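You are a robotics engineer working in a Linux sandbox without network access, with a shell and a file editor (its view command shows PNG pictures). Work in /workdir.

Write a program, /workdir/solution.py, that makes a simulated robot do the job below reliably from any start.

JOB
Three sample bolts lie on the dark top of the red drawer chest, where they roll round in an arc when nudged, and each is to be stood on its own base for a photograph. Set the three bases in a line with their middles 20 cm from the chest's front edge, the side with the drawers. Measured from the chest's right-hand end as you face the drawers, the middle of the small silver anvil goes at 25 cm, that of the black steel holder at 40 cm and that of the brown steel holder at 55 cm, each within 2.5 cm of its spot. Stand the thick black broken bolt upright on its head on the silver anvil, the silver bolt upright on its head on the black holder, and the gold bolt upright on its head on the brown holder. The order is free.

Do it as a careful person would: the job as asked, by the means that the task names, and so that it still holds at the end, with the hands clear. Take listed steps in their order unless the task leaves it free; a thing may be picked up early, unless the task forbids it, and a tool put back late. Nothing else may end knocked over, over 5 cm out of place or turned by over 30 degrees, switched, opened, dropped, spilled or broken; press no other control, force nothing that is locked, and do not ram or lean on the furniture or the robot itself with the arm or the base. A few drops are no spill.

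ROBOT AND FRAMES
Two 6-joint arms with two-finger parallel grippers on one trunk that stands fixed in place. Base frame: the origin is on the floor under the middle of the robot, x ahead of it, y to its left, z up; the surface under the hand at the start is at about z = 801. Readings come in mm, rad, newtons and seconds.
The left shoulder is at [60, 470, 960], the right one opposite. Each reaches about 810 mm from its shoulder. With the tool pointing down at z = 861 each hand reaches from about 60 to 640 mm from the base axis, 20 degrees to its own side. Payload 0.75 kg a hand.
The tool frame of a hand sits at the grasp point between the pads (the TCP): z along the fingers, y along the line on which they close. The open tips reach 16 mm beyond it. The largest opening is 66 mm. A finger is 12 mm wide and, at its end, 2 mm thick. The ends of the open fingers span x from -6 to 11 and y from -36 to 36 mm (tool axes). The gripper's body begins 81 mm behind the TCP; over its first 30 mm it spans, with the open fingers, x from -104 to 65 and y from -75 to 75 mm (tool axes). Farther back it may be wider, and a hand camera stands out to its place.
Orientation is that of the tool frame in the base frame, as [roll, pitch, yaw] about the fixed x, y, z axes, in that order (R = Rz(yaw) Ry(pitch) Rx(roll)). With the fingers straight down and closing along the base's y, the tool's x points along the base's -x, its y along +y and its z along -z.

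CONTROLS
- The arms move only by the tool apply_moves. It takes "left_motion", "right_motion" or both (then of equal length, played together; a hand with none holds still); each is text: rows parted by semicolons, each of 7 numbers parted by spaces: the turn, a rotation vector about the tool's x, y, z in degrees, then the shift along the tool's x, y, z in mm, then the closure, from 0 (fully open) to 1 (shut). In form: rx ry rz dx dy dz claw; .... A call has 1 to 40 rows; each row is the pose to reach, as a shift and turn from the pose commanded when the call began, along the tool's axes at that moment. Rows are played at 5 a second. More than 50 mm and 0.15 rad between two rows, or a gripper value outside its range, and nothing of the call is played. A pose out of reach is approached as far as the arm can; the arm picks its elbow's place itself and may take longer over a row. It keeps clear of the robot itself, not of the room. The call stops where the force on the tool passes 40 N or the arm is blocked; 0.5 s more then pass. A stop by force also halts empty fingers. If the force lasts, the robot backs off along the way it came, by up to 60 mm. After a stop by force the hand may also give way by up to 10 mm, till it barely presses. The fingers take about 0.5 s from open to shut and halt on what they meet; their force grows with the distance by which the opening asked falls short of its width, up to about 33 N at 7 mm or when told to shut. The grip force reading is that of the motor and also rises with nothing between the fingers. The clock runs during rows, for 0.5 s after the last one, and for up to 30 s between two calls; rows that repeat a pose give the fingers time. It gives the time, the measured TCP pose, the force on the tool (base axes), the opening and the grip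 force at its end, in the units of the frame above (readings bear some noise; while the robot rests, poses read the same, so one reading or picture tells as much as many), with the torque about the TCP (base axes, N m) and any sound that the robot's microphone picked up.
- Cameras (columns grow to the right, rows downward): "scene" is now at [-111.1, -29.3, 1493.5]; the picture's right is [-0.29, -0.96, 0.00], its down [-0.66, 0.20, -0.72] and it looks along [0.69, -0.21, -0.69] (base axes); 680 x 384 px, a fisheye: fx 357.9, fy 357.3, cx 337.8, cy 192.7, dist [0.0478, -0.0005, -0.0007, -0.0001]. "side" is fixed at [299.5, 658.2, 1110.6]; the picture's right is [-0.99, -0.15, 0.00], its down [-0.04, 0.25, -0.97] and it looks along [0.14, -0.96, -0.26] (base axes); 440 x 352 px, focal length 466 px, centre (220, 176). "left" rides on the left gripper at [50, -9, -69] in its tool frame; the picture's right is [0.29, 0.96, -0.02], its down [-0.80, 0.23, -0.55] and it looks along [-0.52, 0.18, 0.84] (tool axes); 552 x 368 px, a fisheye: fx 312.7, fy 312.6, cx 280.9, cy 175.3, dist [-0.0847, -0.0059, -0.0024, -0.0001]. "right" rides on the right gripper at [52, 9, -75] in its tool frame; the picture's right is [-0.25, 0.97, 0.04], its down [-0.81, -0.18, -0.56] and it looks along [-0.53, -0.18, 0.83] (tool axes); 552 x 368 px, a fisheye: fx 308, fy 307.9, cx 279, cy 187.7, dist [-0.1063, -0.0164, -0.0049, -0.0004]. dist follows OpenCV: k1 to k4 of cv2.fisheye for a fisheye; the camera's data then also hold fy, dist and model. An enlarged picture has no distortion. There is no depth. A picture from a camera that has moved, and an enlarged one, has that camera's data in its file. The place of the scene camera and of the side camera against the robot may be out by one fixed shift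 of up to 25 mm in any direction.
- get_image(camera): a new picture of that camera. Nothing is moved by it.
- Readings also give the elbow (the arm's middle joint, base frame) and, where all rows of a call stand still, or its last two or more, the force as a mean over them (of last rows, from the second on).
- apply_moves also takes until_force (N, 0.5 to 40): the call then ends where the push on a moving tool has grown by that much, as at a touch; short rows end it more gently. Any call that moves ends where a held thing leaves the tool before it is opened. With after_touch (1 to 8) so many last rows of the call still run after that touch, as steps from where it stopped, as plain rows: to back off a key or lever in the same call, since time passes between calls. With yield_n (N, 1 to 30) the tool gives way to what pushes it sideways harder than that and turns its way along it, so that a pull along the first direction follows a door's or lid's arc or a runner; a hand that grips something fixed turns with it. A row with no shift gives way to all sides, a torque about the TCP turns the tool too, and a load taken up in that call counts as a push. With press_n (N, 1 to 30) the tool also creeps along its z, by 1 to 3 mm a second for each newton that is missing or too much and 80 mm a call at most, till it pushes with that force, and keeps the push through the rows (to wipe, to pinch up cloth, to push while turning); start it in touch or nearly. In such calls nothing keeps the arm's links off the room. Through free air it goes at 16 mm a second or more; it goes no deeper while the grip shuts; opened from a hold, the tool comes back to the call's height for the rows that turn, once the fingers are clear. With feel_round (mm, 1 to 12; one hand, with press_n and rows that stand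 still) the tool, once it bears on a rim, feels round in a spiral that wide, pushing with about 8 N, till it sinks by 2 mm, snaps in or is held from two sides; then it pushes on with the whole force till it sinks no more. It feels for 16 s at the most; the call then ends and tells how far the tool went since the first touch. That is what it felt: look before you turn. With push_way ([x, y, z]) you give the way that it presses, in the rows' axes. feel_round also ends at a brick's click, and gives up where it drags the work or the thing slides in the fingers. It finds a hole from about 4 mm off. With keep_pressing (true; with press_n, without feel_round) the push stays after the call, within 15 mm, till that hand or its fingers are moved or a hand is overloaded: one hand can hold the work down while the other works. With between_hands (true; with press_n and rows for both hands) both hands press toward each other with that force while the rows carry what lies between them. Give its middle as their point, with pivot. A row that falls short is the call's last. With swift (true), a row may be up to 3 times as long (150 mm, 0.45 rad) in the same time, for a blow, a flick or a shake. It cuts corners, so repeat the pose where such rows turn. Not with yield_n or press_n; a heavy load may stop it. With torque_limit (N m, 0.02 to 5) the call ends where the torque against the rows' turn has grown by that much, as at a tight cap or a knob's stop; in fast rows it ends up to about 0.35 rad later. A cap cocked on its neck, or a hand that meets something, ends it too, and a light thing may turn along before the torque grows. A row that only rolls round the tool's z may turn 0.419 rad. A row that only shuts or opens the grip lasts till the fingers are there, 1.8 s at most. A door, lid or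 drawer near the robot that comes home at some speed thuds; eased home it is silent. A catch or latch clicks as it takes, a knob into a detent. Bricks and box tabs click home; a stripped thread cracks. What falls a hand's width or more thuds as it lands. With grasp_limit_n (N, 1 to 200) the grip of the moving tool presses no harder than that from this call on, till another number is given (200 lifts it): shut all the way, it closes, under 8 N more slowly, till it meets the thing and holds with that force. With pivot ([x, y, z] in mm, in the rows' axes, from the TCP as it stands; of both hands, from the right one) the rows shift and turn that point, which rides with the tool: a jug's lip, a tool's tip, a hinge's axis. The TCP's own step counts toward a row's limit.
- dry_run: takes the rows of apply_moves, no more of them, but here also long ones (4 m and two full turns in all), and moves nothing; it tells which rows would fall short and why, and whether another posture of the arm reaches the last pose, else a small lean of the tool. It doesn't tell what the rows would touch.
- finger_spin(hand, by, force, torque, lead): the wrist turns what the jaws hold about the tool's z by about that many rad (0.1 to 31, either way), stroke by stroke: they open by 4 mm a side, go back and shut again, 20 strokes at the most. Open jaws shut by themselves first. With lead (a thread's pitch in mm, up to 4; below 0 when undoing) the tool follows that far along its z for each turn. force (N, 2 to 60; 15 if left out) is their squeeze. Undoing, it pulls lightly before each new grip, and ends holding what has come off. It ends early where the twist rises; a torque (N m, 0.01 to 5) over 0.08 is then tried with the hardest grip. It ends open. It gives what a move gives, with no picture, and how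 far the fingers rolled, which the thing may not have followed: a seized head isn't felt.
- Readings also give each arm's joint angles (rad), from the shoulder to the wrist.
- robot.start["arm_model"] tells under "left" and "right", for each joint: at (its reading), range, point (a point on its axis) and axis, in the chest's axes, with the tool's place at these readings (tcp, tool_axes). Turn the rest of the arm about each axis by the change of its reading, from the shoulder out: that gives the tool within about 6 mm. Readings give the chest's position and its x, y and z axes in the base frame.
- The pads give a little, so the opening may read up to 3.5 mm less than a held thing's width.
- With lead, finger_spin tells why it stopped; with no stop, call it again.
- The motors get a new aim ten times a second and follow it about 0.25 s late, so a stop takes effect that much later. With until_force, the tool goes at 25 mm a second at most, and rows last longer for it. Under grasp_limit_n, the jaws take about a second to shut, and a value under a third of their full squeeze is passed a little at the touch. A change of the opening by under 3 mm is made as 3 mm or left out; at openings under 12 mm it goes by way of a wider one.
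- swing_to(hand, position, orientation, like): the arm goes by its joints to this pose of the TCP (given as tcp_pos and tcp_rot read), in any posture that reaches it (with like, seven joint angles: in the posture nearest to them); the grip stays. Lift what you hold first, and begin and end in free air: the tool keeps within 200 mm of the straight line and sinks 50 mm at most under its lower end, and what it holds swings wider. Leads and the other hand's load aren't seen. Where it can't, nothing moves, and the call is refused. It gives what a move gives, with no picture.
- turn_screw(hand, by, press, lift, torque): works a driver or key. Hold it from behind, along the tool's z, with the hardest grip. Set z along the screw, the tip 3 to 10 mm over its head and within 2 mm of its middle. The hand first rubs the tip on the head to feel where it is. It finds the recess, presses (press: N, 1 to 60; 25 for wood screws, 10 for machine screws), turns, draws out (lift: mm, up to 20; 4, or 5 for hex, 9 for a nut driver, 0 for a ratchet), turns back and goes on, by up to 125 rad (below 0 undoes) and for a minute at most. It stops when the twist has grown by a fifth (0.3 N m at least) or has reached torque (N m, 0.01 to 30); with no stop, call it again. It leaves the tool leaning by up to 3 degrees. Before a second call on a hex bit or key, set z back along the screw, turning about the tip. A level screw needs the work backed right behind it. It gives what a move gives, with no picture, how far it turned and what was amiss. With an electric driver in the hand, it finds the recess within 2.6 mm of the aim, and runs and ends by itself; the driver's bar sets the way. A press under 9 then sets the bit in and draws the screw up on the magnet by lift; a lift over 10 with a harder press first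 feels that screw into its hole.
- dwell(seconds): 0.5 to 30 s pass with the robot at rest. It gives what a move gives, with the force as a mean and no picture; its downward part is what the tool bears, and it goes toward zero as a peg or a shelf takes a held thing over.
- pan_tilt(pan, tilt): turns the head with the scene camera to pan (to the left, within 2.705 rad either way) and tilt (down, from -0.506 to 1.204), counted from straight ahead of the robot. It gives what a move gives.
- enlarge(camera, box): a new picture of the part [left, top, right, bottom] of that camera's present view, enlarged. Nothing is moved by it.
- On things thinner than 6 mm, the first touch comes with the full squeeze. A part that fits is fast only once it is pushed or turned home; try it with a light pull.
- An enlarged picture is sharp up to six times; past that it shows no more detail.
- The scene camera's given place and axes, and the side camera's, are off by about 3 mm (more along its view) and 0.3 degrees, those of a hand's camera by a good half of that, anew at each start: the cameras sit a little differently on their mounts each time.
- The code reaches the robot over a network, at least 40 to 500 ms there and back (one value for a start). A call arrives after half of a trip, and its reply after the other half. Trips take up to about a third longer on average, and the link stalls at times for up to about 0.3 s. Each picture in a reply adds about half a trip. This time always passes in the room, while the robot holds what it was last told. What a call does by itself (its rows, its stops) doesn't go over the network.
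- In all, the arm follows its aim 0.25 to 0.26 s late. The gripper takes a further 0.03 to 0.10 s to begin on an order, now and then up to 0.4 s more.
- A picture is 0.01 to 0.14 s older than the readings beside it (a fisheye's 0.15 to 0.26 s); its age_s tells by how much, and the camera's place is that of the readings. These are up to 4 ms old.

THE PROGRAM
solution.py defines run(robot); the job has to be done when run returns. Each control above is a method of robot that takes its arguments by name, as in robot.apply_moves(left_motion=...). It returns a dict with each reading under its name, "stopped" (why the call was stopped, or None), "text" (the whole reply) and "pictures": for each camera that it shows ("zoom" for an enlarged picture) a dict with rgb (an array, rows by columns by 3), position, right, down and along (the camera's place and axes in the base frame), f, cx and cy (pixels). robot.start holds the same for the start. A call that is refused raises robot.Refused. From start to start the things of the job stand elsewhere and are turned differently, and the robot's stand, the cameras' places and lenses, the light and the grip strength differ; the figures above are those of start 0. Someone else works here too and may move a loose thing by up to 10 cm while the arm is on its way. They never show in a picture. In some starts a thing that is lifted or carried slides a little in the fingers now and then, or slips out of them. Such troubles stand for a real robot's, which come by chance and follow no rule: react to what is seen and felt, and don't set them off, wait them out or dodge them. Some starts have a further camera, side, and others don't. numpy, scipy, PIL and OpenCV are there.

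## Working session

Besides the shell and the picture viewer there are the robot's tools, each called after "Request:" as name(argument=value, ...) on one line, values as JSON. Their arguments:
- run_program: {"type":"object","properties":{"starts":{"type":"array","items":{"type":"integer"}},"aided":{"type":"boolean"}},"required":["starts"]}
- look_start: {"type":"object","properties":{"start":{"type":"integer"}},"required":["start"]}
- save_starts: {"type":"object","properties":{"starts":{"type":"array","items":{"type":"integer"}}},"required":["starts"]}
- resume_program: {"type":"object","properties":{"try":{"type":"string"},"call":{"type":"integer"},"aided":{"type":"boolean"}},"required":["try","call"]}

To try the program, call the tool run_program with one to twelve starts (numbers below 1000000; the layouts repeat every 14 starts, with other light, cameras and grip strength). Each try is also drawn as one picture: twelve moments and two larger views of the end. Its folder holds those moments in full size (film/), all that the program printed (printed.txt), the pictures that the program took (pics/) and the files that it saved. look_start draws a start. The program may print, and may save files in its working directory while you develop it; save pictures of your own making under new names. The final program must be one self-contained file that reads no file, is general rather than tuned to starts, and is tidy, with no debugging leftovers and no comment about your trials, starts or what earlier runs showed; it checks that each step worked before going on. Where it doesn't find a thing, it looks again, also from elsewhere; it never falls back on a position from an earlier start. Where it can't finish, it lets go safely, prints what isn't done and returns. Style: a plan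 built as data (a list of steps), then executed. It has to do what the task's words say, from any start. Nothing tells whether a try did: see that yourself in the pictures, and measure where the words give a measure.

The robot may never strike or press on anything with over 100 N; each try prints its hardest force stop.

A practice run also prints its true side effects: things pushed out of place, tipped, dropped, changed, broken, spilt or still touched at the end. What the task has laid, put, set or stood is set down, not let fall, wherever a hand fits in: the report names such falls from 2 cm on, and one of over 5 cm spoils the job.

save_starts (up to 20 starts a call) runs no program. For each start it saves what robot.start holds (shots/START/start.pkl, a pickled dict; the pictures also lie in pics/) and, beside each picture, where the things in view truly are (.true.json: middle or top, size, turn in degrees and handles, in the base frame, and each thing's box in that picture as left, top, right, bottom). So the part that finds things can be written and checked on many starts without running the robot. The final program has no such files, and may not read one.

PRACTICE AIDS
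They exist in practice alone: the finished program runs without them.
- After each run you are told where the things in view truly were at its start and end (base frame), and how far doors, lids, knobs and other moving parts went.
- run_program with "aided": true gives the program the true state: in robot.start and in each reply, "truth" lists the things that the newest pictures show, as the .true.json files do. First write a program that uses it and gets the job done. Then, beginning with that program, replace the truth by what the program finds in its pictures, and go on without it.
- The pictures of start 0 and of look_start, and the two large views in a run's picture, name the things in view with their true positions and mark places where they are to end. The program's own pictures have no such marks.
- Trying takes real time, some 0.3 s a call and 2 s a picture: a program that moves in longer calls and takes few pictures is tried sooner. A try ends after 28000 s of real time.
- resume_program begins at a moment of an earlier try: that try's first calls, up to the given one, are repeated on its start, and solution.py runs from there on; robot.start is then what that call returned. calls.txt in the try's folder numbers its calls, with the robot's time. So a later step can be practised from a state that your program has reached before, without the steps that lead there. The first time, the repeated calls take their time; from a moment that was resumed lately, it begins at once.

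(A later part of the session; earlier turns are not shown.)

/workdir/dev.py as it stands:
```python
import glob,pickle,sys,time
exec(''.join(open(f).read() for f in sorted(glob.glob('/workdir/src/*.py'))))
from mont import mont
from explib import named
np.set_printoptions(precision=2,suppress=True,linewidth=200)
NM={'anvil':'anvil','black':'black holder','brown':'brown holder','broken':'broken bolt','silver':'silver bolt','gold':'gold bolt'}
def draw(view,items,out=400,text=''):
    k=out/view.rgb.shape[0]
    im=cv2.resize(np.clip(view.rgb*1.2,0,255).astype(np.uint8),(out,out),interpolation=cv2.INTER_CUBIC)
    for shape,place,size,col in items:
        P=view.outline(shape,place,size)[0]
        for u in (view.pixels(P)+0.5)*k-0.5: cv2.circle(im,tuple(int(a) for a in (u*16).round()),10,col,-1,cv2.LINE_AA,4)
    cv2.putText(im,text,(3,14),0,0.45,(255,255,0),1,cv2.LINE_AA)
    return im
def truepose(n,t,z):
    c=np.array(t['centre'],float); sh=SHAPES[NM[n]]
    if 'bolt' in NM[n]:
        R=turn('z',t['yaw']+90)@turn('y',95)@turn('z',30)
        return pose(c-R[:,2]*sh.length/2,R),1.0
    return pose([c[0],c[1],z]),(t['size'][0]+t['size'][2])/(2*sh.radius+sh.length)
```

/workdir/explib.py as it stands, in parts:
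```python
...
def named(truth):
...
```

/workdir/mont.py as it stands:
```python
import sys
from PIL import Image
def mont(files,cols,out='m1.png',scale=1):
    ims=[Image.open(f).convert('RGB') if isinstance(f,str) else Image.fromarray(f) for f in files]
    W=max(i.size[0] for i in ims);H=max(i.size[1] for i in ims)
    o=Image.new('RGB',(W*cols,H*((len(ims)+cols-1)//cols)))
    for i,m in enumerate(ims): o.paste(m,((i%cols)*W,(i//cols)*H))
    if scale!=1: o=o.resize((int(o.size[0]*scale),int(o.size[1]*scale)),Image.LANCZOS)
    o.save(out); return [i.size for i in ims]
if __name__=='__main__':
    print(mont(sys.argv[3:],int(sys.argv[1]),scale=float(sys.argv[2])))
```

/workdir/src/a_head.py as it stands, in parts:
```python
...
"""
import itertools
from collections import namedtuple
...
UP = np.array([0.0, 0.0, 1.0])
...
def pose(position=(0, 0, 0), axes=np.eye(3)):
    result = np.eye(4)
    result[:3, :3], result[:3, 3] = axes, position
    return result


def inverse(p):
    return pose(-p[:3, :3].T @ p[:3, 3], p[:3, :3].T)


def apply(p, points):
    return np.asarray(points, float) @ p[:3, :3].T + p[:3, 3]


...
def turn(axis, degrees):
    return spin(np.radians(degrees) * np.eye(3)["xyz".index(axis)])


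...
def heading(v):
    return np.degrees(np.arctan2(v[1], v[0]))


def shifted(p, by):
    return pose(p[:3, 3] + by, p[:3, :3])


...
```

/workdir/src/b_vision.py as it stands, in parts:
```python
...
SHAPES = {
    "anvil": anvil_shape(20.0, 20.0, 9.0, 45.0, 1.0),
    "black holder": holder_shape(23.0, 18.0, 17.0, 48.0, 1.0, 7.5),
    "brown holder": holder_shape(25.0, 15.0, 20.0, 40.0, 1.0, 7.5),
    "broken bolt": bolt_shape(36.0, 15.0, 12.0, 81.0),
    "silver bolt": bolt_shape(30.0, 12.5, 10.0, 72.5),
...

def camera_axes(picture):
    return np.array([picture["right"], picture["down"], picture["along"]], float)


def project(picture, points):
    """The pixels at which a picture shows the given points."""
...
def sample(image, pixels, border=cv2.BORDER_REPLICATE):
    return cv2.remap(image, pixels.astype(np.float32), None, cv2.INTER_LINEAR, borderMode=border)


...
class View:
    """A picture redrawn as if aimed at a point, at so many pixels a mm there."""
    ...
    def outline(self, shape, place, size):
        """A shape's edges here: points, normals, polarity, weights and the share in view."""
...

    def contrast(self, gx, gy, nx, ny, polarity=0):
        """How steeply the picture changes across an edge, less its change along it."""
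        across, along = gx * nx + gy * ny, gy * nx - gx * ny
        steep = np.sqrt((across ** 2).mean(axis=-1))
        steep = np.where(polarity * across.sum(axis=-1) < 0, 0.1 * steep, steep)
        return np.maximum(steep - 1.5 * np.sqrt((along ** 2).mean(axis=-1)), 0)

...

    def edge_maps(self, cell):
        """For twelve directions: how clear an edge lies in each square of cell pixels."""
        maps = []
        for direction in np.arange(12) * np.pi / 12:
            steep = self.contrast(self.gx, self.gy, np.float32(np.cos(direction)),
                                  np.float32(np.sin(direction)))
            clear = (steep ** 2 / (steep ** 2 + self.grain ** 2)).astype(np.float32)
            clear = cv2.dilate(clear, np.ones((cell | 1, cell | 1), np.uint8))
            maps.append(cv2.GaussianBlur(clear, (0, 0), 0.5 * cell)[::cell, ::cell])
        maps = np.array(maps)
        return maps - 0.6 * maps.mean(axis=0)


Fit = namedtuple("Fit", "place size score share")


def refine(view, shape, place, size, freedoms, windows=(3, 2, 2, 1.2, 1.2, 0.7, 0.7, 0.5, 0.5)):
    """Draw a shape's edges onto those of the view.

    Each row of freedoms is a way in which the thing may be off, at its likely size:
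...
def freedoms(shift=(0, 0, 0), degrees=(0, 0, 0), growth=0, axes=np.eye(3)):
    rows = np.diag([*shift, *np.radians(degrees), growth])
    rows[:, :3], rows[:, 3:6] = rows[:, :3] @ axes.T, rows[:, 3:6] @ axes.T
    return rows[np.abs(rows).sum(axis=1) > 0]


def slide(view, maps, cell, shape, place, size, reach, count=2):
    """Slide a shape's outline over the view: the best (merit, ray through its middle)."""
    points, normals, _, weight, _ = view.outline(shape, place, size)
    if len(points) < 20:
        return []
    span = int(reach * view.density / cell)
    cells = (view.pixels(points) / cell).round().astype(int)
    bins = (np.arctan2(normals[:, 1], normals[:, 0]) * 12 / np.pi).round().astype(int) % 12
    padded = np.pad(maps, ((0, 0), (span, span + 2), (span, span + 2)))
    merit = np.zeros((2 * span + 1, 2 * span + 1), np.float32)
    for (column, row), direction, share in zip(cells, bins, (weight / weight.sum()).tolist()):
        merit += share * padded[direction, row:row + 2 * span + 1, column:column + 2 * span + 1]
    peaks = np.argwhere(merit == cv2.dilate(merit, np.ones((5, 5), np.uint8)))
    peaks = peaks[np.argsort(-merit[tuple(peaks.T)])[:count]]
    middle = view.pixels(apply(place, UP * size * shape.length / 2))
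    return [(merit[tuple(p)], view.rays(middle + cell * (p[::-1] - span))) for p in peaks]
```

View /workdir/m1.png

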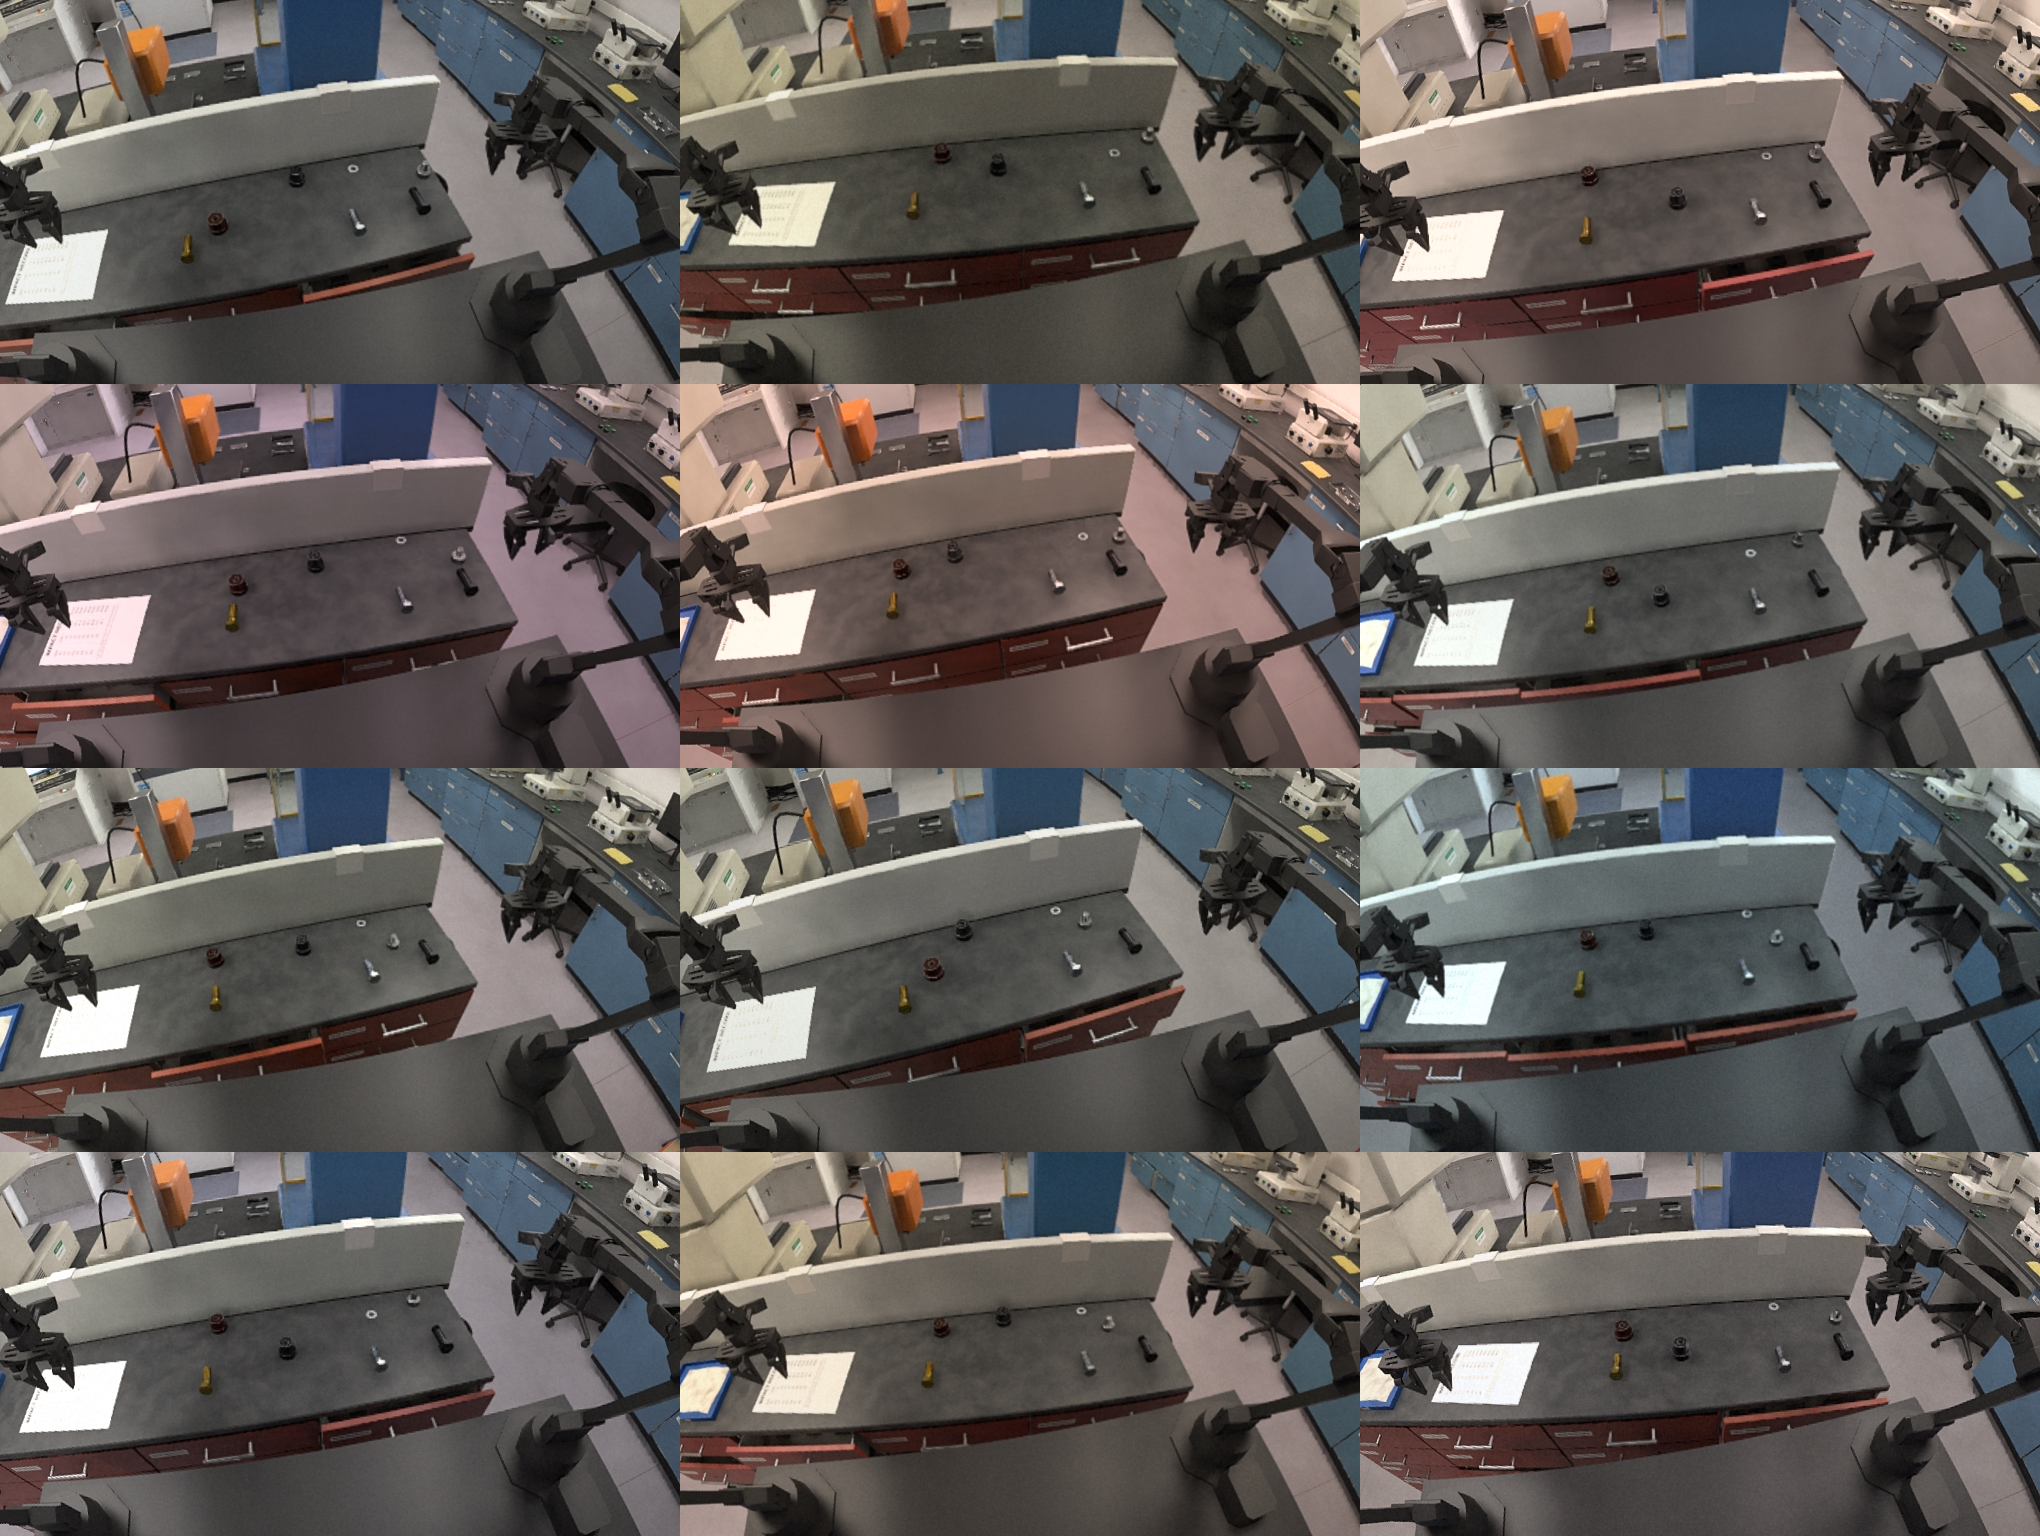

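```bash
cd /workdir && cat > t4.py <<'E'
from dev import *
ims=[]
for s in (2,4,5,6,7,8,9,10,11,12,13,17):
    L=pickle.load(open(f'runs/004_start{s}/log.pkl','rb')); T=named(L[4][2]['truth'])
    p=L[5][2]['pictures']['zoom']
    X,Y=np.meshgrid(np.arange(800,120,-2.),np.arange(500,-720,-2.),indexing='ij')
    im=sample(p['rgb'],project(p,np.dstack([X,Y,0*X+800])),cv2.BORDER_CONSTANT)
    ims.append(im); print(s,T['top'],p['position'],p['f'],p['cx'],p['cy'])
mont(ims,3)
E
python t4.py
```

```text
2 {'name': 'fixture chest top', 'top': [405.0, 429.0, 792.0], 'size': [1720.0, 280.0], 'yaw': -87.0} [-114.2  -18.8 1485.2] 500.4 322.0 329.7
4 {'name': 'fixture chest top', 'top': [500.0, 350.0, 803.0], 'size': [1720.0, 280.0], 'yaw': -94.0} [-114.2  -18.8 1485.1] 524.5 348.8 317.8
5 {'name': 'fixture chest top', 'top': [473.0, 357.0, 807.0], 'size': [1720.0, 280.0], 'yaw': -90.0} [-114.3  -18.9 1485. ] 518.1 352.1 342.8
6 {'name': 'fixture chest top', 'top': [452.0, 339.0, 795.0], 'size': [1720.0, 280.0], 'yaw': -92.0} [-114.3  -18.8 1484.9] 516.7 356.7 329.8
7 {'name': 'fixture chest top', 'top': [457.0, 424.0, 807.0], 'size': [1720.0, 280.0], 'yaw': -88.0} [-114.1  -18.8 1485.1] 500.2 356.5 328.6
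8 {'name': 'fixture chest top', 'top': [433.0, 363.0, 799.0], 'size': [1720.0, 280.0], 'yaw': -90.0} [-114.2  -19.1 1485.2] 484.4 359.3 328.7
9 {'name': 'fixture chest top', 'top': [445.0, 433.0, 796.0], 'size': [1720.0, 280.0], 'yaw': -86.0} [-114.2  -18.8 1485.1] 480.0 356.3 337.2
10 {'name': 'fixture chest top', 'top': [413.0, 398.0, 799.0], 'size': [1720.0, 280.0], 'yaw': -84.0} [-114.3  -19.  1485. ] 515.7 359.8 319.0
11 {'name': 'fixture chest top', 'top': [473.0, 381.0, 802.0], 'size': [1720.0, 280.0], 'yaw': -93.0} [-114.3  -18.7 1485. ] 497.0 344.5 320.7
12 {'name': 'fixture chest top', 'top': [452.0, 421.0, 791.0], 'size': [1720.0, 280.0], 'yaw': -89.0} [-114.4  -19.  1485. ] 521.4 350.2 321.9
13 {'name': 'fixture chest top', 'top': [455.0, 361.0, 790.0], 'size': [1720.0, 280.0], 'yaw': -93.0} [-114.2  -18.9 1485.2] 467.6 368.4 322.2
17 {'name': 'fixture chest top', 'top': [494.0, 306.0, 809.0], 'size': [1720.0, 280.0], 'yaw': -96.0} [-114.1  -18.8 1485.3] 489.7 351.7 333.1
```

View /workdir/m1.png

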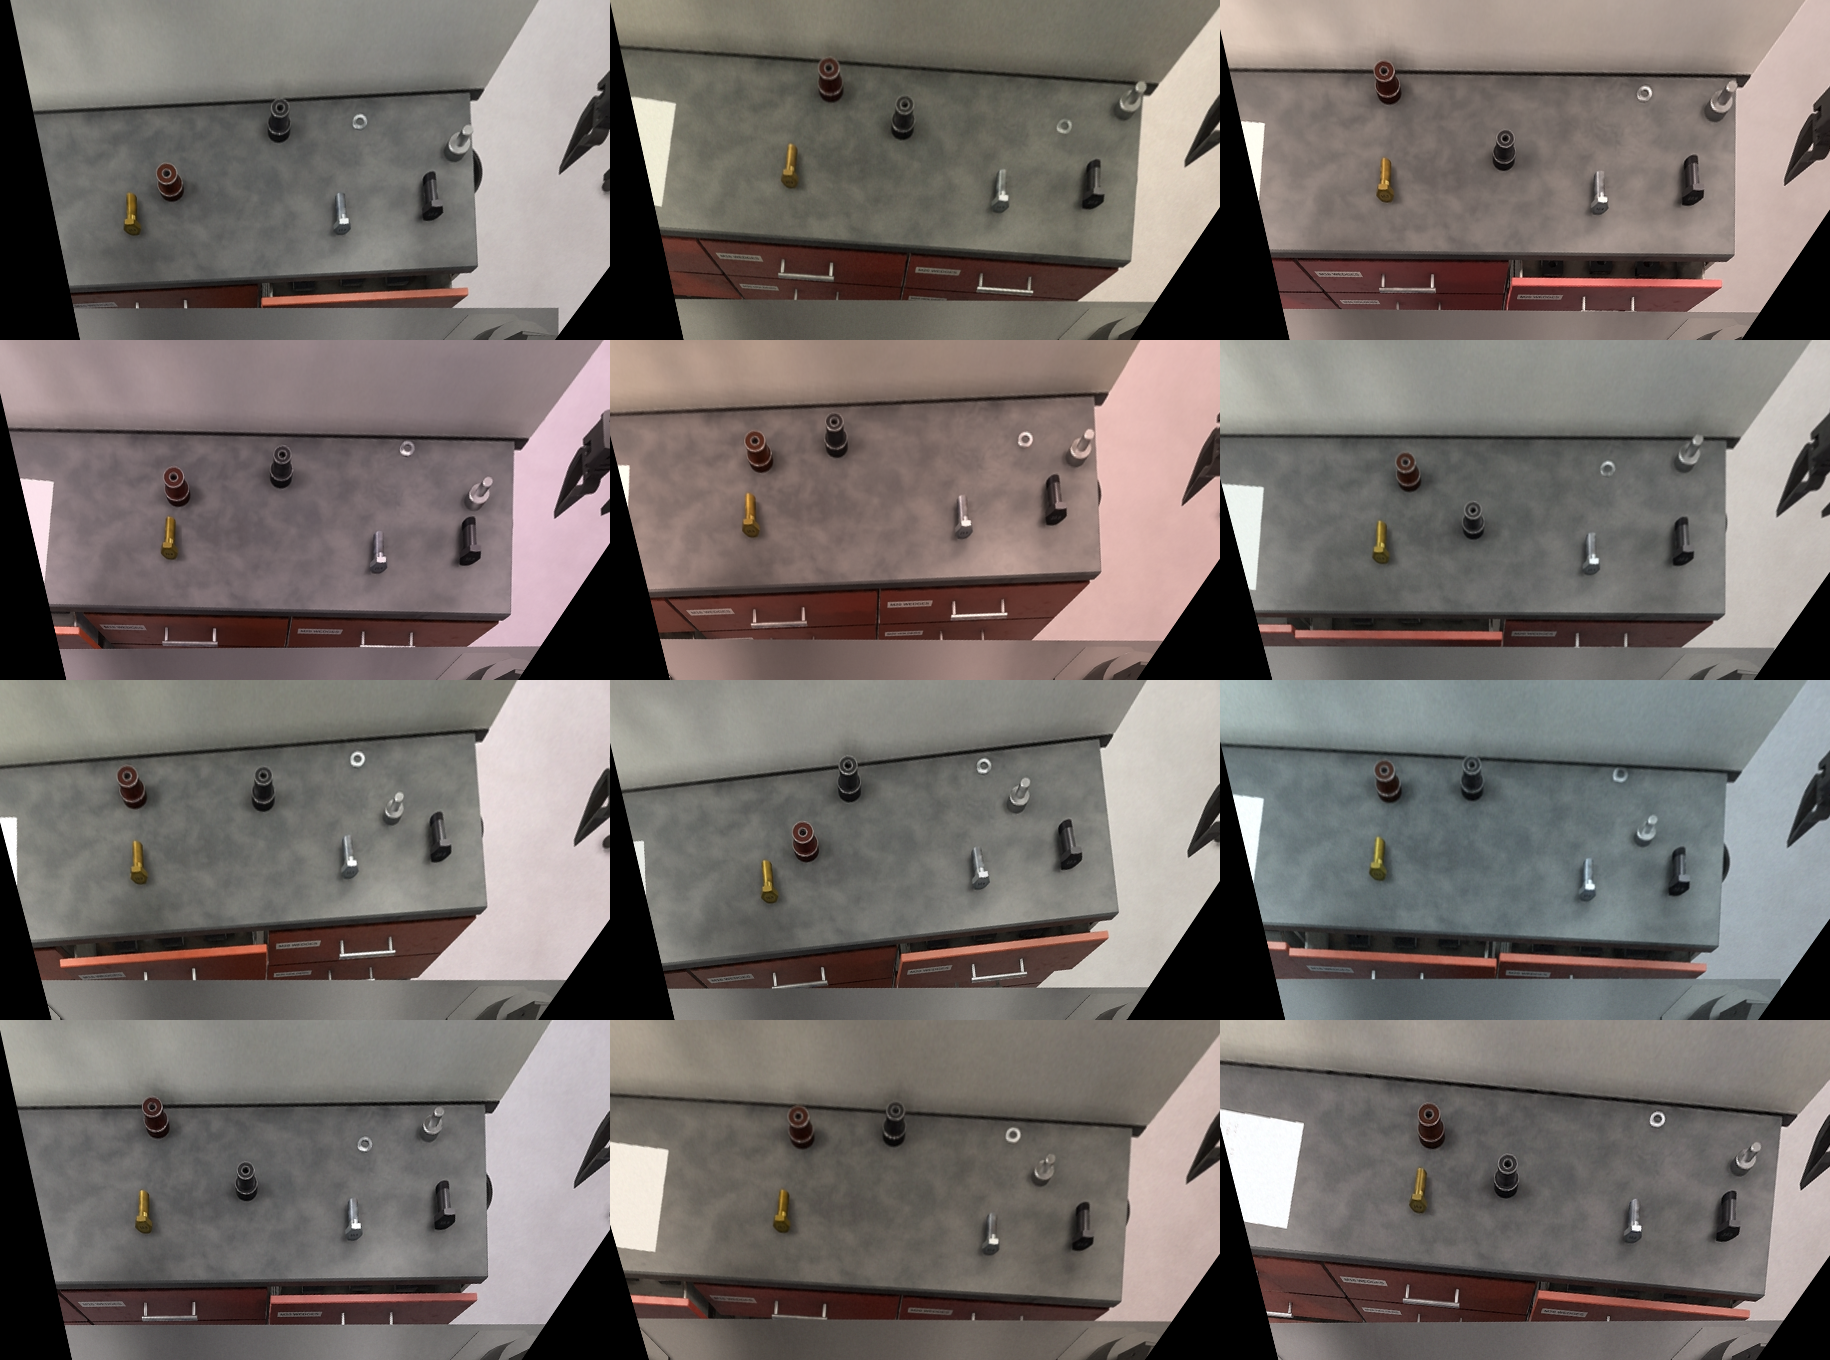

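```bash
cd /workdir && cat > src/c_chest.py <<'E'


# ---------------------------------------------------------------- the chest

TOP = 800.0     # where the world model puts the chest's top; each camera is measured against it


def top_view(picture, frame, back, left):
    """A picture redrawn from above, as the logarithm of its colours on a grid in a frame."""
    back, left = np.meshgrid(back, left, indexing="ij")
    pixels = project(picture, apply(frame, np.dstack([back, left, 0 * back])))
    return np.log(sample(picture["rgb"].astype(np.float32), pixels) + 10)


def steps_across(strip):
    """How much the colour changes from row to row, along most of the strip's width."""
    change = ndimage.gaussian_filter1d(strip, 1.2, axis=0, order=1)
    return np.abs(np.median(change, axis=1)).max(axis=1)


def first_step(strip):
    """The row of the first long edge in a strip, or None."""
    size = steps_across(strip)
    rows = np.flatnonzero((size > max(0.008, 5 * np.median(size[:60])))
                          & (size == ndimage.maximum_filter1d(size, 5)))
    return rows[0] if len(rows) else None


def find_chest(picture):
    """The top's depth, and a frame at its front right corner: x to the back, y to the left."""
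    def sharpness(yaw):
        strip = top_view(picture, pose(UP * TOP, turn("z", yaw)),
                         np.arange(450, 800), np.arange(-400, 250, 10))
        return (steps_across(strip) ** 2).sum()

    yaw = max(np.arange(-20, 20, 0.8), key=sharpness)
    yaw = max(yaw + np.arange(-0.8, 0.8, 0.1), key=sharpness)
    frame, length = pose(UP * TOP, turn("z", yaw)), np.arange(-400, 250, 2)
    foot_of_board = 450 + steps_across(top_view(picture, frame, np.arange(450, 800), length)).argmax()
    middle, out = foot_of_board - 160, np.arange(450)
    back = first_step(top_view(picture, frame, middle + out, length))
    front = first_step(top_view(picture, frame, middle - out, length))
    right = first_step(top_view(picture, frame, middle + np.arange(-150, 140), -300 - out)
                       .swapaxes(0, 1))
    if None in (back, front, right) or not 300 < back + front < 420:
        return None
    return back + front, frame @ pose([middle - front, -300 - right, 0])
E
cat > t5.py <<'E'
from dev import *
import matplotlib; matplotlib.use('Agg')
E
python -c "import matplotlib" ; cat > t5.py <<'E'
from dev import *
for s in (0,1,3,2,4,5,6,7,8,9,10,11,12,13,17):
    L=pickle.load(open(f'runs/00{3 if s in(0,1,3) else 4}_start{s}/log.pkl','rb')); T=named(L[4][2]['truth'])
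    p=L[5][2]['pictures']['zoom']; t0=time.time()
    d,F=find_chest(p)
    a=steps_across(top_view(p,F,np.arange(170,-30,-1),np.arange(100,750,2))); b=steps_across(top_view(p,F,np.arange(30,320),np.arange(200,-30,-1)).swapaxes(0,1))
    c=np.array(T['top']['top']); R=turn('z',T['top']['yaw']+90)
    print(s,d,F[:3,3],'yaw %.1f'%heading(F[:,0]),T['top']['yaw']+90,c+R@[-171,-900,0],'%.2f'%(time.time()-t0),'front',1000*np.r_[np.median(a[:60]),a[:160].max(),a[170]],'right',1000*np.r_[np.median(b[:60]),b[:190].max(),b[200]])
E
python t5.py
```

```text
0 334 [ 263.86 -493.54  800.  ] yaw 0.1 0.0 [ 264. -518.  801.] 0.25 front [  0.86   3.67 130.58] right [  1.3    5.62 135.64]
1 342 [ 324.77 -549.63  800.  ] yaw 0.6 0.0 [ 310. -531.  805.] 0.25 front [  1.74   3.97 104.99] right [  1.19   7.22 109.32]
3 338 [ 230.15 -460.66  800.  ] yaw -5.6 -6.0 [ 229.86 -571.2   809.  ] 0.24 front [  1.72   3.98 108.65] right [2.8  6.49 9.07]
2 334 [ 270.36 -454.9   800.  ] yaw 2.9 3.0 [ 281.34 -478.72  792.  ] 0.26 front [  1.36   3.16 125.35] right [  1.05   6.11 130.3 ]
4 338 [ 280.88 -541.91  800.  ] yaw -4.0 -4.0 [ 266.64 -535.88  803.  ] 0.22 front [  1.1    3.01 105.38] right [  1.15   6.49 137.41]
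5 343 [ 292.49 -528.09  800.  ] yaw -0.6 0.0 [ 302. -543.  807.] 0.23 front [  1.1    3.02 114.91] right [  1.14   4.45 115.32]
6 333 [ 254.05 -520.97  800.  ] yaw -1.1 -2.0 [ 249.69 -554.48  795.  ] 0.20 front [  1.01   2.76 125.81] right [  1.01   6.11 136.97]
7 337 [ 338.57 -480.8   800.  ] yaw 2.3 2.0 [ 317.51 -481.42  807.  ] 0.24 front [  0.99   2.75 105.17] right [  1.16   4.26 109.41]
8 334 [ 254.23 -397.78  800.  ] yaw -0.4 0.0 [ 262. -537.  799.] 0.21 front [ 1.2   3.22 97.55] right [2.16 4.9  8.76]
9 335 [ 348.46 -473.2   800.  ] yaw 4.3 4.0 [ 337.2  -476.74  796.  ] 0.25 front [  0.86   3.24 104.65] right [  1.01   3.64 122.89]
10 337 [ 337.59 -516.1   800.  ] yaw 6.5 6.0 [ 337.01 -514.94  799.  ] 0.21 front [  1.08   3.14 128.68] right [  0.82   4.02 135.12]
11 332 [ 269.42 -495.78  800.  ] yaw -3.0 -3.0 [ 255.13 -508.82  802.  ] 0.20 front [  1.18   4.07 103.25] right [ 2.03  6.38 81.12]
12 333 [ 287.82 -474.52  800.  ] yaw 0.7 1.0 [ 296.73 -481.85  791.  ] 0.21 front [  1.35   3.76 117.82] right [  1.55   8.04 122.2 ]
13 334 [ 238.61 -521.54  800.  ] yaw -3.5 -3.0 [ 237.13 -528.82  790.  ] 0.19 front [  0.99   3.4  111.7 ] right [  1.56   7.74 125.56]
17 344 [ 251.66 -589.3   800.  ] yaw -5.4 -6.0 [ 229.86 -571.2   809.  ] 0.20 front [  1.59   3.82 125.88] right [  1.26   6.41 144.71]Traceback (most recent call last):
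  File "<string>", line 1, in <module>
    import matplotlib
ModuleNotFoundError: No module named 'matplotlib'
```

```bash
cd /workdir && python - <<'E'
s=open('src/c_chest.py').read()
s=s.replace('''    rows = np.flatnonzero((size > max(0.008, 5 * np.median(size[:60])))
                          & (size == ndimage.maximum_filter1d(size, 5)))''','''    rows = np.flatnonzero((size > 0.03) & (size == ndimage.maximum_filter1d(size, 5)))''')
open('src/c_chest.py','w').write(s)
E
python t5.py; cat > t6.py <<'E'
from dev import *
ims=[]
for s in (0,1,3,2,4,5,6,7,8,9,10,11,12,13,17):
    L=pickle.load(open(f'runs/00{3 if s in(0,1,3) else 4}_start{s}/log.pkl','rb')); T=named(L[4][2]['truth'])
    p=L[5][2]['pictures']['zoom']; t0=time.time()
    d,F=find_chest(p)
    im=top_view(p,F,np.arange(5,d-5,2),np.arange(5,940,2))
    g=np.hypot(*[ndimage.gaussian_filter(im,(0.8,0.8,0),order=o) for o in((1,0,0),(0,1,0))]).max(axis=2)
    e=np.clip(g/0.06,0,1)**2
    b=ndimage.gaussian_filter(e,7)
    ims.append(np.dstack([e*255,np.clip(b*400,0,255),255*((b==ndimage.maximum_filter(b,15))&(b>0.1))]).astype(np.uint8)[::-1,::-1]); print(s,np.sort(b[b==ndimage.maximum_filter(b,15)])[::-1][:12])
mont(ims,3)
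E
python t6.py
```

```text
0 344 [ 263.86 -493.54  800.  ] yaw 0.1 0.0 [ 264. -518.  801.] 0.24 front [  0.86   3.67 130.58] right [  1.3    5.62 135.64]
1 354 [ 324.77 -549.63  800.  ] yaw 0.6 0.0 [ 310. -531.  805.] 0.23 front [  1.74   3.97 104.99] right [  1.19   7.22 109.32]
3 348 [ 219.9  -565.16  800.  ] yaw -5.6 -6.0 [ 229.86 -571.2   809.  ] 0.22 front [  2.     4.44 124.17] right [  1.85   9.07 123.17]
2 346 [ 270.36 -454.9   800.  ] yaw 2.9 3.0 [ 281.34 -478.72  792.  ] 0.25 front [  1.36   3.16 125.35] right [  1.05   6.11 130.3 ]
4 350 [ 280.88 -541.91  800.  ] yaw -4.0 -4.0 [ 266.64 -535.88  803.  ] 0.23 front [  1.1    3.01 105.38] right [  1.15   6.49 137.41]
5 354 [ 292.49 -528.09  800.  ] yaw -0.6 0.0 [ 302. -543.  807.] 0.24 front [  1.1    3.02 114.91] right [  1.14   4.45 115.32]
6 345 [ 254.05 -520.97  800.  ] yaw -1.1 -2.0 [ 249.69 -554.48  795.  ] 0.23 front [  1.01   2.76 125.81] right [  1.01   6.11 136.97]
7 350 [ 338.57 -480.8   800.  ] yaw 2.3 2.0 [ 317.51 -481.42  807.  ] 0.24 front [  0.99   2.75 105.17] right [  1.16   4.26 109.41]
8 346 [ 253.45 -508.78  800.  ] yaw -0.4 0.0 [ 262. -537.  799.] 0.23 front [  1.56   3.01 113.95] right [  1.17   9.2  114.63]
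9 348 [ 348.46 -473.2   800.  ] yaw 4.3 4.0 [ 337.2  -476.74  796.  ] 0.24 front [  0.86   3.24 104.65] right [  1.01   3.64 122.89]
10 348 [ 337.59 -516.1   800.  ] yaw 6.5 6.0 [ 337.01 -514.94  799.  ] 0.23 front [  1.08   3.14 128.68] right [  0.82   4.02 135.12]
11 346 [ 269.42 -495.78  800.  ] yaw -3.0 -3.0 [ 255.13 -508.82  802.  ] 0.22 front [  1.18   4.07 103.25] right [ 2.03  6.38 81.12]
12 345 [ 287.82 -474.52  800.  ] yaw 0.7 1.0 [ 296.73 -481.85  791.  ] 0.23 front [  1.35   3.76 117.82] right [  1.55   8.04 122.2 ]
13 347 [ 238.61 -521.54  800.  ] yaw -3.5 -3.0 [ 237.13 -528.82  790.  ] 0.23 front [  0.99   3.4  111.7 ] right [  1.56   7.74 125.56]
17 358 [ 251.66 -589.3   800.  ] yaw -5.4 -6.0 [ 229.86 -571.2   809.  ] 0.22 front [  1.59   3.82 125.88] right [  1.26   6.41 144.71]
0 [0.9  0.88 0.87 0.8  0.8  0.75 0.75 0.72 0.7  0.26 0.16 0.15]
1 [0.89 0.86 0.85 0.83 0.82 0.8  0.78 0.71 0.6  0.23 0.2  0.17]
3 [0.94 0.93 0.87 0.86 0.77 0.74 0.63 0.43 0.31 0.23 0.22 0.2 ]
2 [0.93 0.88 0.87 0.85 0.81 0.79 0.74 0.74 0.56 0.23 0.2  0.16]
4 [0.91 0.9  0.88 0.87 0.84 0.83 0.82 0.77 0.54 0.44 0.29 0.21]
5 [0.88 0.86 0.84 0.82 0.79 0.78 0.71 0.59 0.23 0.18 0.11 0.1 ]
6 [0.88 0.87 0.83 0.82 0.76 0.74 0.67 0.31 0.25 0.23 0.12 0.11]
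7 [0.88 0.87 0.82 0.8  0.78 0.77 0.74 0.7  0.56 0.39 0.21 0.21]
8 [0.91 0.87 0.86 0.82 0.76 0.73 0.56 0.38 0.37 0.31 0.23 0.17]
9 [0.92 0.86 0.84 0.83 0.82 0.81 0.74 0.71 0.61 0.35 0.3  0.26]
10 [0.91 0.86 0.86 0.85 0.83 0.8  0.76 0.71 0.64 0.34 0.3  0.27]
11 [0.94 0.88 0.88 0.84 0.78 0.76 0.71 0.39 0.33 0.26 0.19 0.14]
12 [0.91 0.9  0.87 0.81 0.8  0.76 0.69 0.57 0.55 0.29 0.28 0.23]
13 [0.91 0.91 0.89 0.86 0.85 0.84 0.77 0.69 0.62 0.38 0.3  0.26]
17 [0.93 0.92 0.86 0.83 0.83 0.8  0.72 0.7  0.32 0.19 0.18 0.17]
```

View /workdir/m1.png

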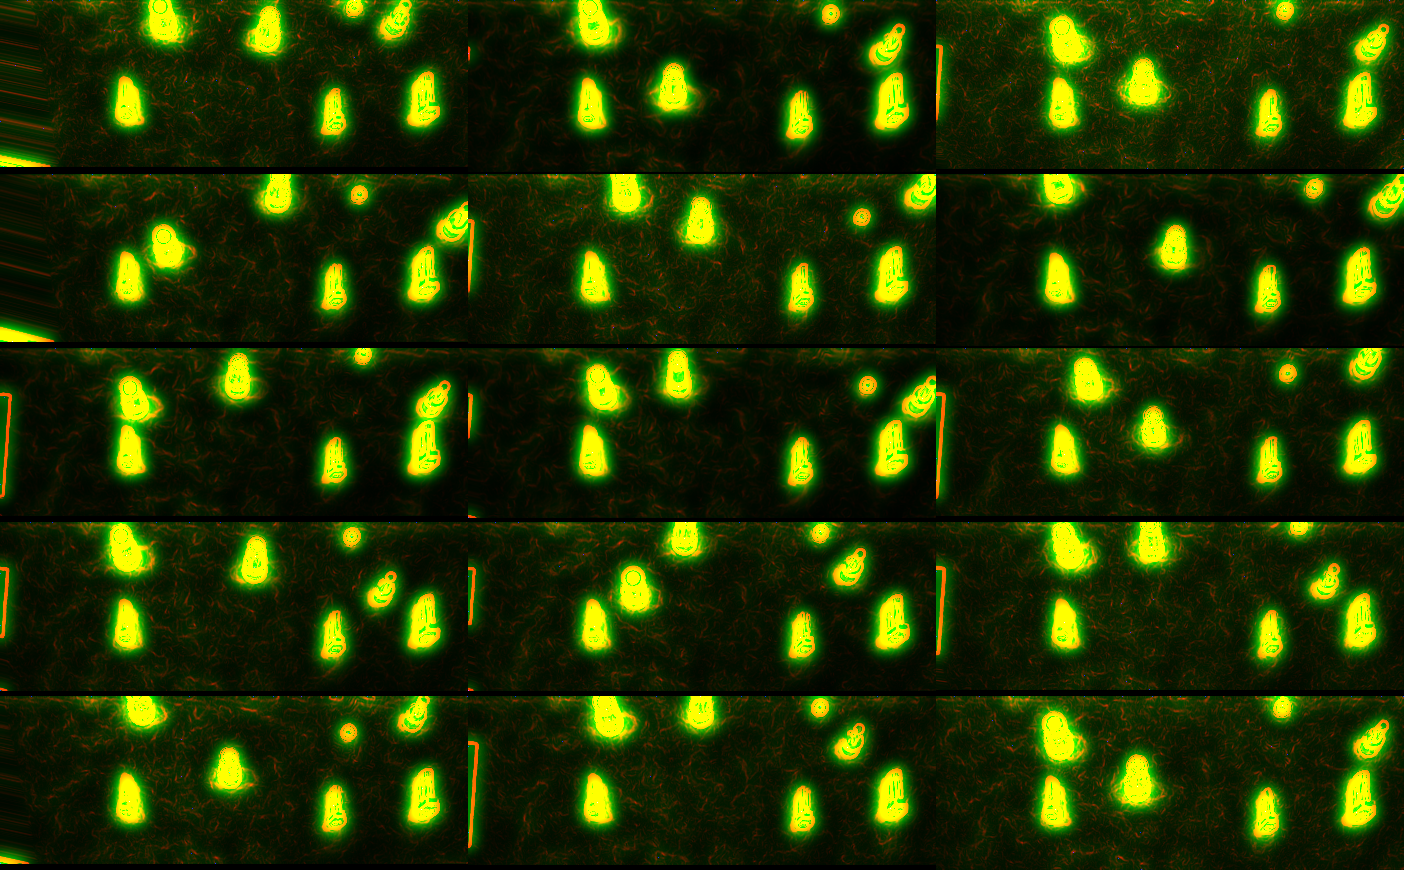

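```bash
cd /workdir && cat >> src/c_chest.py <<'E'


def busy_spots(picture, chest, depth):
    """The places on the top where something with sharp edges lies, the clearest first."""
    back, left = np.arange(6, depth - 6, 2), np.arange(6, 900, 2)
    image = top_view(picture, chest, back, left)
    slope = np.hypot(*[ndimage.gaussian_filter(image, (0.8, 0.8, 0), order)
                       for order in ((1, 0, 0), (0, 1, 0))]).max(axis=2)
    busy, spots = ndimage.gaussian_filter(np.minimum(slope / 0.08, 1) ** 2, 7), []
    while busy.max() > 0.25 and len(spots) < 25:
        row, column = np.unravel_index(busy.argmax(), busy.shape)
        spots.append(apply(chest, [back[row], left[column], 0]))
        cv2.circle(busy, (int(column), int(row)), 22, 0, -1)
    return spots


def resting_poses(name, tipped):
    """The ways in which a thing can rest on the top, with its middle over the origin."""
    shape, is_bolt = SHAPES[name], "bolt" in name
    if not tipped:
        return [pose(axes=turn("z", yaw)) for yaw in ((0, 15, 30, 45) if is_bolt else (0,))]
    foot = shape.radius * (np.cos(np.pi / 6) if is_bolt else 1)
    droop = np.degrees(np.arctan2(foot - shape.drums[1][0], shape.length - shape.drums[0][2]))
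    lying = turn("y", 90 + droop * (name != "anvil")) @ turn("z", 30)
    place = pose([-shape.length / 2, 0, foot - lying[2, 2] * shape.drums[0][2]], lying)
    return [pose(axes=turn("z", yaw)) @ place for yaw in range(0, 360, 8)]


def search(view, name, tipped, size, reach):
    """The best fit of a thing that rests on the top, anywhere near the middle of a view."""
    shape, guesses = SHAPES[name], []
    straight_on = view.axes[2]
    for place in resting_poses(name, tipped):
        place[:3, 3] *= size
        middle = apply(place, UP * size * shape.length / 2)
        drop = TOP + middle[2] - view.eye[2]
        central = shifted(place, view.eye + straight_on * drop / straight_on[2] - middle)
        guesses += [(merit, shifted(place, view.eye + ray * drop / ray[2] - middle))
                    for merit, ray in slide(view, shape, central, size, reach)]
    guesses.sort(key=lambda guess: -guess[0])
    ways = freedoms((5, 5, 0), (0, 0, 8), 0.05 * ("bolt" not in name))
    return best([refine(view, shape, place, size, ways) for _, place in guesses[:3]])
E
python - <<'E'
s=open('/workdir/src/b_vision.py').read()
s=s.replace('''    def edge_maps(self, cell):
        """For twelve directions: how clear an edge lies in each square of cell pixels."""''','''    @functools.cached_property
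    def edge_maps(self):
        """For twelve directions: how clear an edge lies in each square of CELL pixels."""''')
s=s.replace("np.ones((cell | 1, cell | 1), np.uint8)","np.ones((CELL, CELL), np.uint8)").replace("0.5 * cell)[::cell, ::cell]","0.5 * CELL)[::CELL, ::CELL]")
s=s.replace("def slide(view, maps, cell, shape","def slide(view, shape").replace("view.density / cell","view.density / CELL").replace("(points) / cell","(points) / CELL").replace("np.pad(maps,","np.pad(view.edge_maps,").replace("middle + cell *","middle + CELL *")
s=s.replace('''def camera_axes(picture):''','''CELL = 3    # pixels to a square of the coarse search


def camera_axes(picture):''')
s=s.replace('''Fit = namedtuple("Fit", "place size score share")
''','''Fit = namedtuple("Fit", "place size score share")


def best(fits):
    return max(fits, key=lambda fit: fit.score * min(1, 2 * fit.share), default=Fit(pose(), 1, 0, 0))
''')
s=s.replace('''    def contrast(self, gx''','''    def colour(self, shape, place, size):
        """A thing's brightness, redness and yellowness against the top around it."""
        points = self.outline(shape, place, size)[0]
        on_axis = place[:3, 3] + np.outer((points - place[:3, 3]) @ place[:3, 2], place[:3, 2])
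        inner = sample(self.rgb, self.pixels((points + on_axis) / 2)[None])[0]
        red, green, blue = np.log((np.median(inner, axis=0) + 10)
                                  / (np.percentile(self.rgb[self.valid], 40, axis=0) + 10))
        return np.array([(red + green + blue) / 3, red - green, green - blue])

    def contrast(self, gx''')
open('/workdir/src/b_vision.py','w').write(s)
s=open('/workdir/src/a_head.py').read().replace("import itertools","import functools\nimport itertools")
open('/workdir/src/a_head.py','w').write(s)
E
cat > t7.py <<'E'
from dev import *
rows={}
for s in (0,1,3,2,4,5,6,7,8,9,10,11,12,13,17):
    L=pickle.load(open(f'runs/00{3 if s in(0,1,3) else 4}_start{s}/log.pkl','rb')); T=named(L[4][2]['truth'])
    p=L[5][2]['pictures']['zoom']; t0=time.time()
    d,F=find_chest(p); lift=(p['position'][2]-TOP)*(360/d-1)
    Z=[dict(L[i][2]['pictures']['zoom']) for i in (5,8,9,10,11,12,13)]
    for z in Z: z['position']=z['position']+lift*UP
    d,F=find_chest(Z[0]); spots=busy_spots(Z[0],F,d); A={}
    for sp in spots:
        z=min(Z[1:],key=lambda z:np.abs(project(z,sp)-340).max())
        v=View(z,sp,90,2.0)
        for n in SHAPES:
            f=search(v,n,'bolt' in n,1.0,35)
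            if f.score: A.setdefault(n,[]).append((f,v.colour(SHAPES[n],f.place,f.size)))
    C=pose(T['top']['top'],turn('z',heading(np.array(T['gold']['centre'])-T['broken']['centre'])-90.76))
    loc={NM[k]:apply(inverse(C),T[k]['centre'])+[180,900,0] for k in NM}
    out=[]
    for n in SHAPES:
        bb={}
        for f,c in A[n]:
            m=apply(inverse(F)@f.place,UP*f.size*SHAPES[n].length/2)
            w=min(loc,key=lambda k:np.linalg.norm(loc[k]-m)); e=m-loc[w]
            if np.linalg.norm(e)>15: w='none'
            if w not in bb or f.score>bb[w][0]: bb[w]=np.r_[f.score,f.size,c,e[:2]]
        for w in bb: rows.setdefault((n,w),[]).append(bb[w])
    print(s,len(spots),'%.1f'%(time.time()-t0),'lift %.0f'%lift,end='; ')
print()
for k,v in sorted(rows.items()):
    v=np.array(v)
    if k[0]==k[1]: print(k,len(v),'\n  ',v.min(0),'\n  ',v.max(0),'\n  ',v.mean(0))
    else: print('     ',k,len(v),v[:,0].max().round(2))
E
python t7.py
```

```text
0 21 11.2 lift 32; 1 19 10.0 lift 12; 3 21 11.3 lift 24; 2 20 10.5 lift 28; 4 18 9.9 lift 20; 5 18 9.6 lift 12; 6 21 10.7 lift 30; 7 19 10.3 lift 20; 8 19 10.4 lift 28; 9 19 10.3 lift 24; 10 18 10.9 lift 24; 11 21 12.4 lift 28; 12 20 11.8 lift 30; 13 19 11.0 lift 26; 17 22 13.2 lift 4; 
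('anvil', 'anvil') 15 
   [  0.52   0.94  -0.07  -0.01  -0.01 -13.81  -3.58] 
   [ 0.58  1.09  0.24  0.02  0.01 -9.46  0.73] 
   [  0.56   1.01   0.14   0.01  -0.01 -12.2   -1.62]
      ('anvil', 'black holder') 8 0.46
      ('anvil', 'broken bolt') 9 0.16
      ('anvil', 'brown holder') 5 0.47
      ('anvil', 'gold bolt') 15 0.23
      ('anvil', 'none') 15 0.5
      ('anvil', 'silver bolt') 1 0.19
      ('black holder', 'anvil') 15 0.26
('black holder', 'black holder') 15 
   [  0.69   0.98  -1.11  -0.    -0.07 -12.97   2.18] 
   [ 0.74  1.05 -0.77  0.04 -0.03 -8.51  8.41] 
   [  0.73   1.01  -0.94   0.02  -0.05 -10.76   5.44]
      ('black holder', 'broken bolt') 6 0.1
      ('black holder', 'brown holder') 7 0.39
      ('black holder', 'none') 15 0.33
      ('broken bolt', 'anvil') 4 0.19
      ('broken bolt', 'black holder') 1 0.22
('broken bolt', 'broken bolt') 7 
   [  0.21   1.    -0.99   0.    -0.07 -14.57  -0.97] 
   [ 0.48  1.   -0.83  0.04 -0.04 -6.96  9.56] 
   [  0.26   1.    -0.89   0.02  -0.05 -10.04   3.58]
      ('broken bolt', 'brown holder') 2 0.26
      ('broken bolt', 'gold bolt') 14 0.32
      ('broken bolt', 'none') 15 0.7
      ('broken bolt', 'silver bolt') 6 0.32
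      ('brown holder', 'anvil') 4 0.21
      ('brown holder', 'black holder') 15 0.49
      ('brown holder', 'broken bolt') 1 0.09
('brown holder', 'brown holder') 15 
   [  0.71   0.97  -1.26   0.48   0.02 -11.24   5.81] 
   [ 0.77  1.05 -0.8   0.64  0.17 -7.33 12.84] 
   [ 0.74  1.01 -1.09  0.55  0.09 -8.95  8.72]
      ('brown holder', 'gold bolt') 1 0.09
      ('brown holder', 'none') 15 0.31
      ('brown holder', 'silver bolt') 3 0.11
      ('gold bolt', 'anvil') 9 0.29
      ('gold bolt', 'black holder') 3 0.3
      ('gold bolt', 'broken bolt') 11 0.25
      ('gold bolt', 'brown holder') 1 0.22
('gold bolt', 'gold bolt') 4 
   [  0.25   1.    -0.38   0.06   0.55 -13.41   6.65] 
   [ 0.69  1.   -0.17  0.24  0.76 -3.69 11.22] 
   [  0.54   1.    -0.31   0.18   0.64 -10.46   8.37]
      ('gold bolt', 'none') 15 0.7
      ('gold bolt', 'silver bolt') 8 0.68
      ('silver bolt', 'anvil') 9 0.29
      ('silver bolt', 'black holder') 3 0.3
      ('silver bolt', 'broken bolt') 11 0.25
      ('silver bolt', 'brown holder') 1 0.22
      ('silver bolt', 'gold bolt') 4 0.69
      ('silver bolt', 'none') 15 0.7
('silver bolt', 'silver bolt') 8 
   [  0.59   1.    -0.03  -0.06  -0.11 -14.63  -0.69] 
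   [  0.68   1.     0.14  -0.05  -0.09 -13.08   4.56] 
   [  0.63   1.     0.08  -0.05  -0.1  -13.96   1.92]
```

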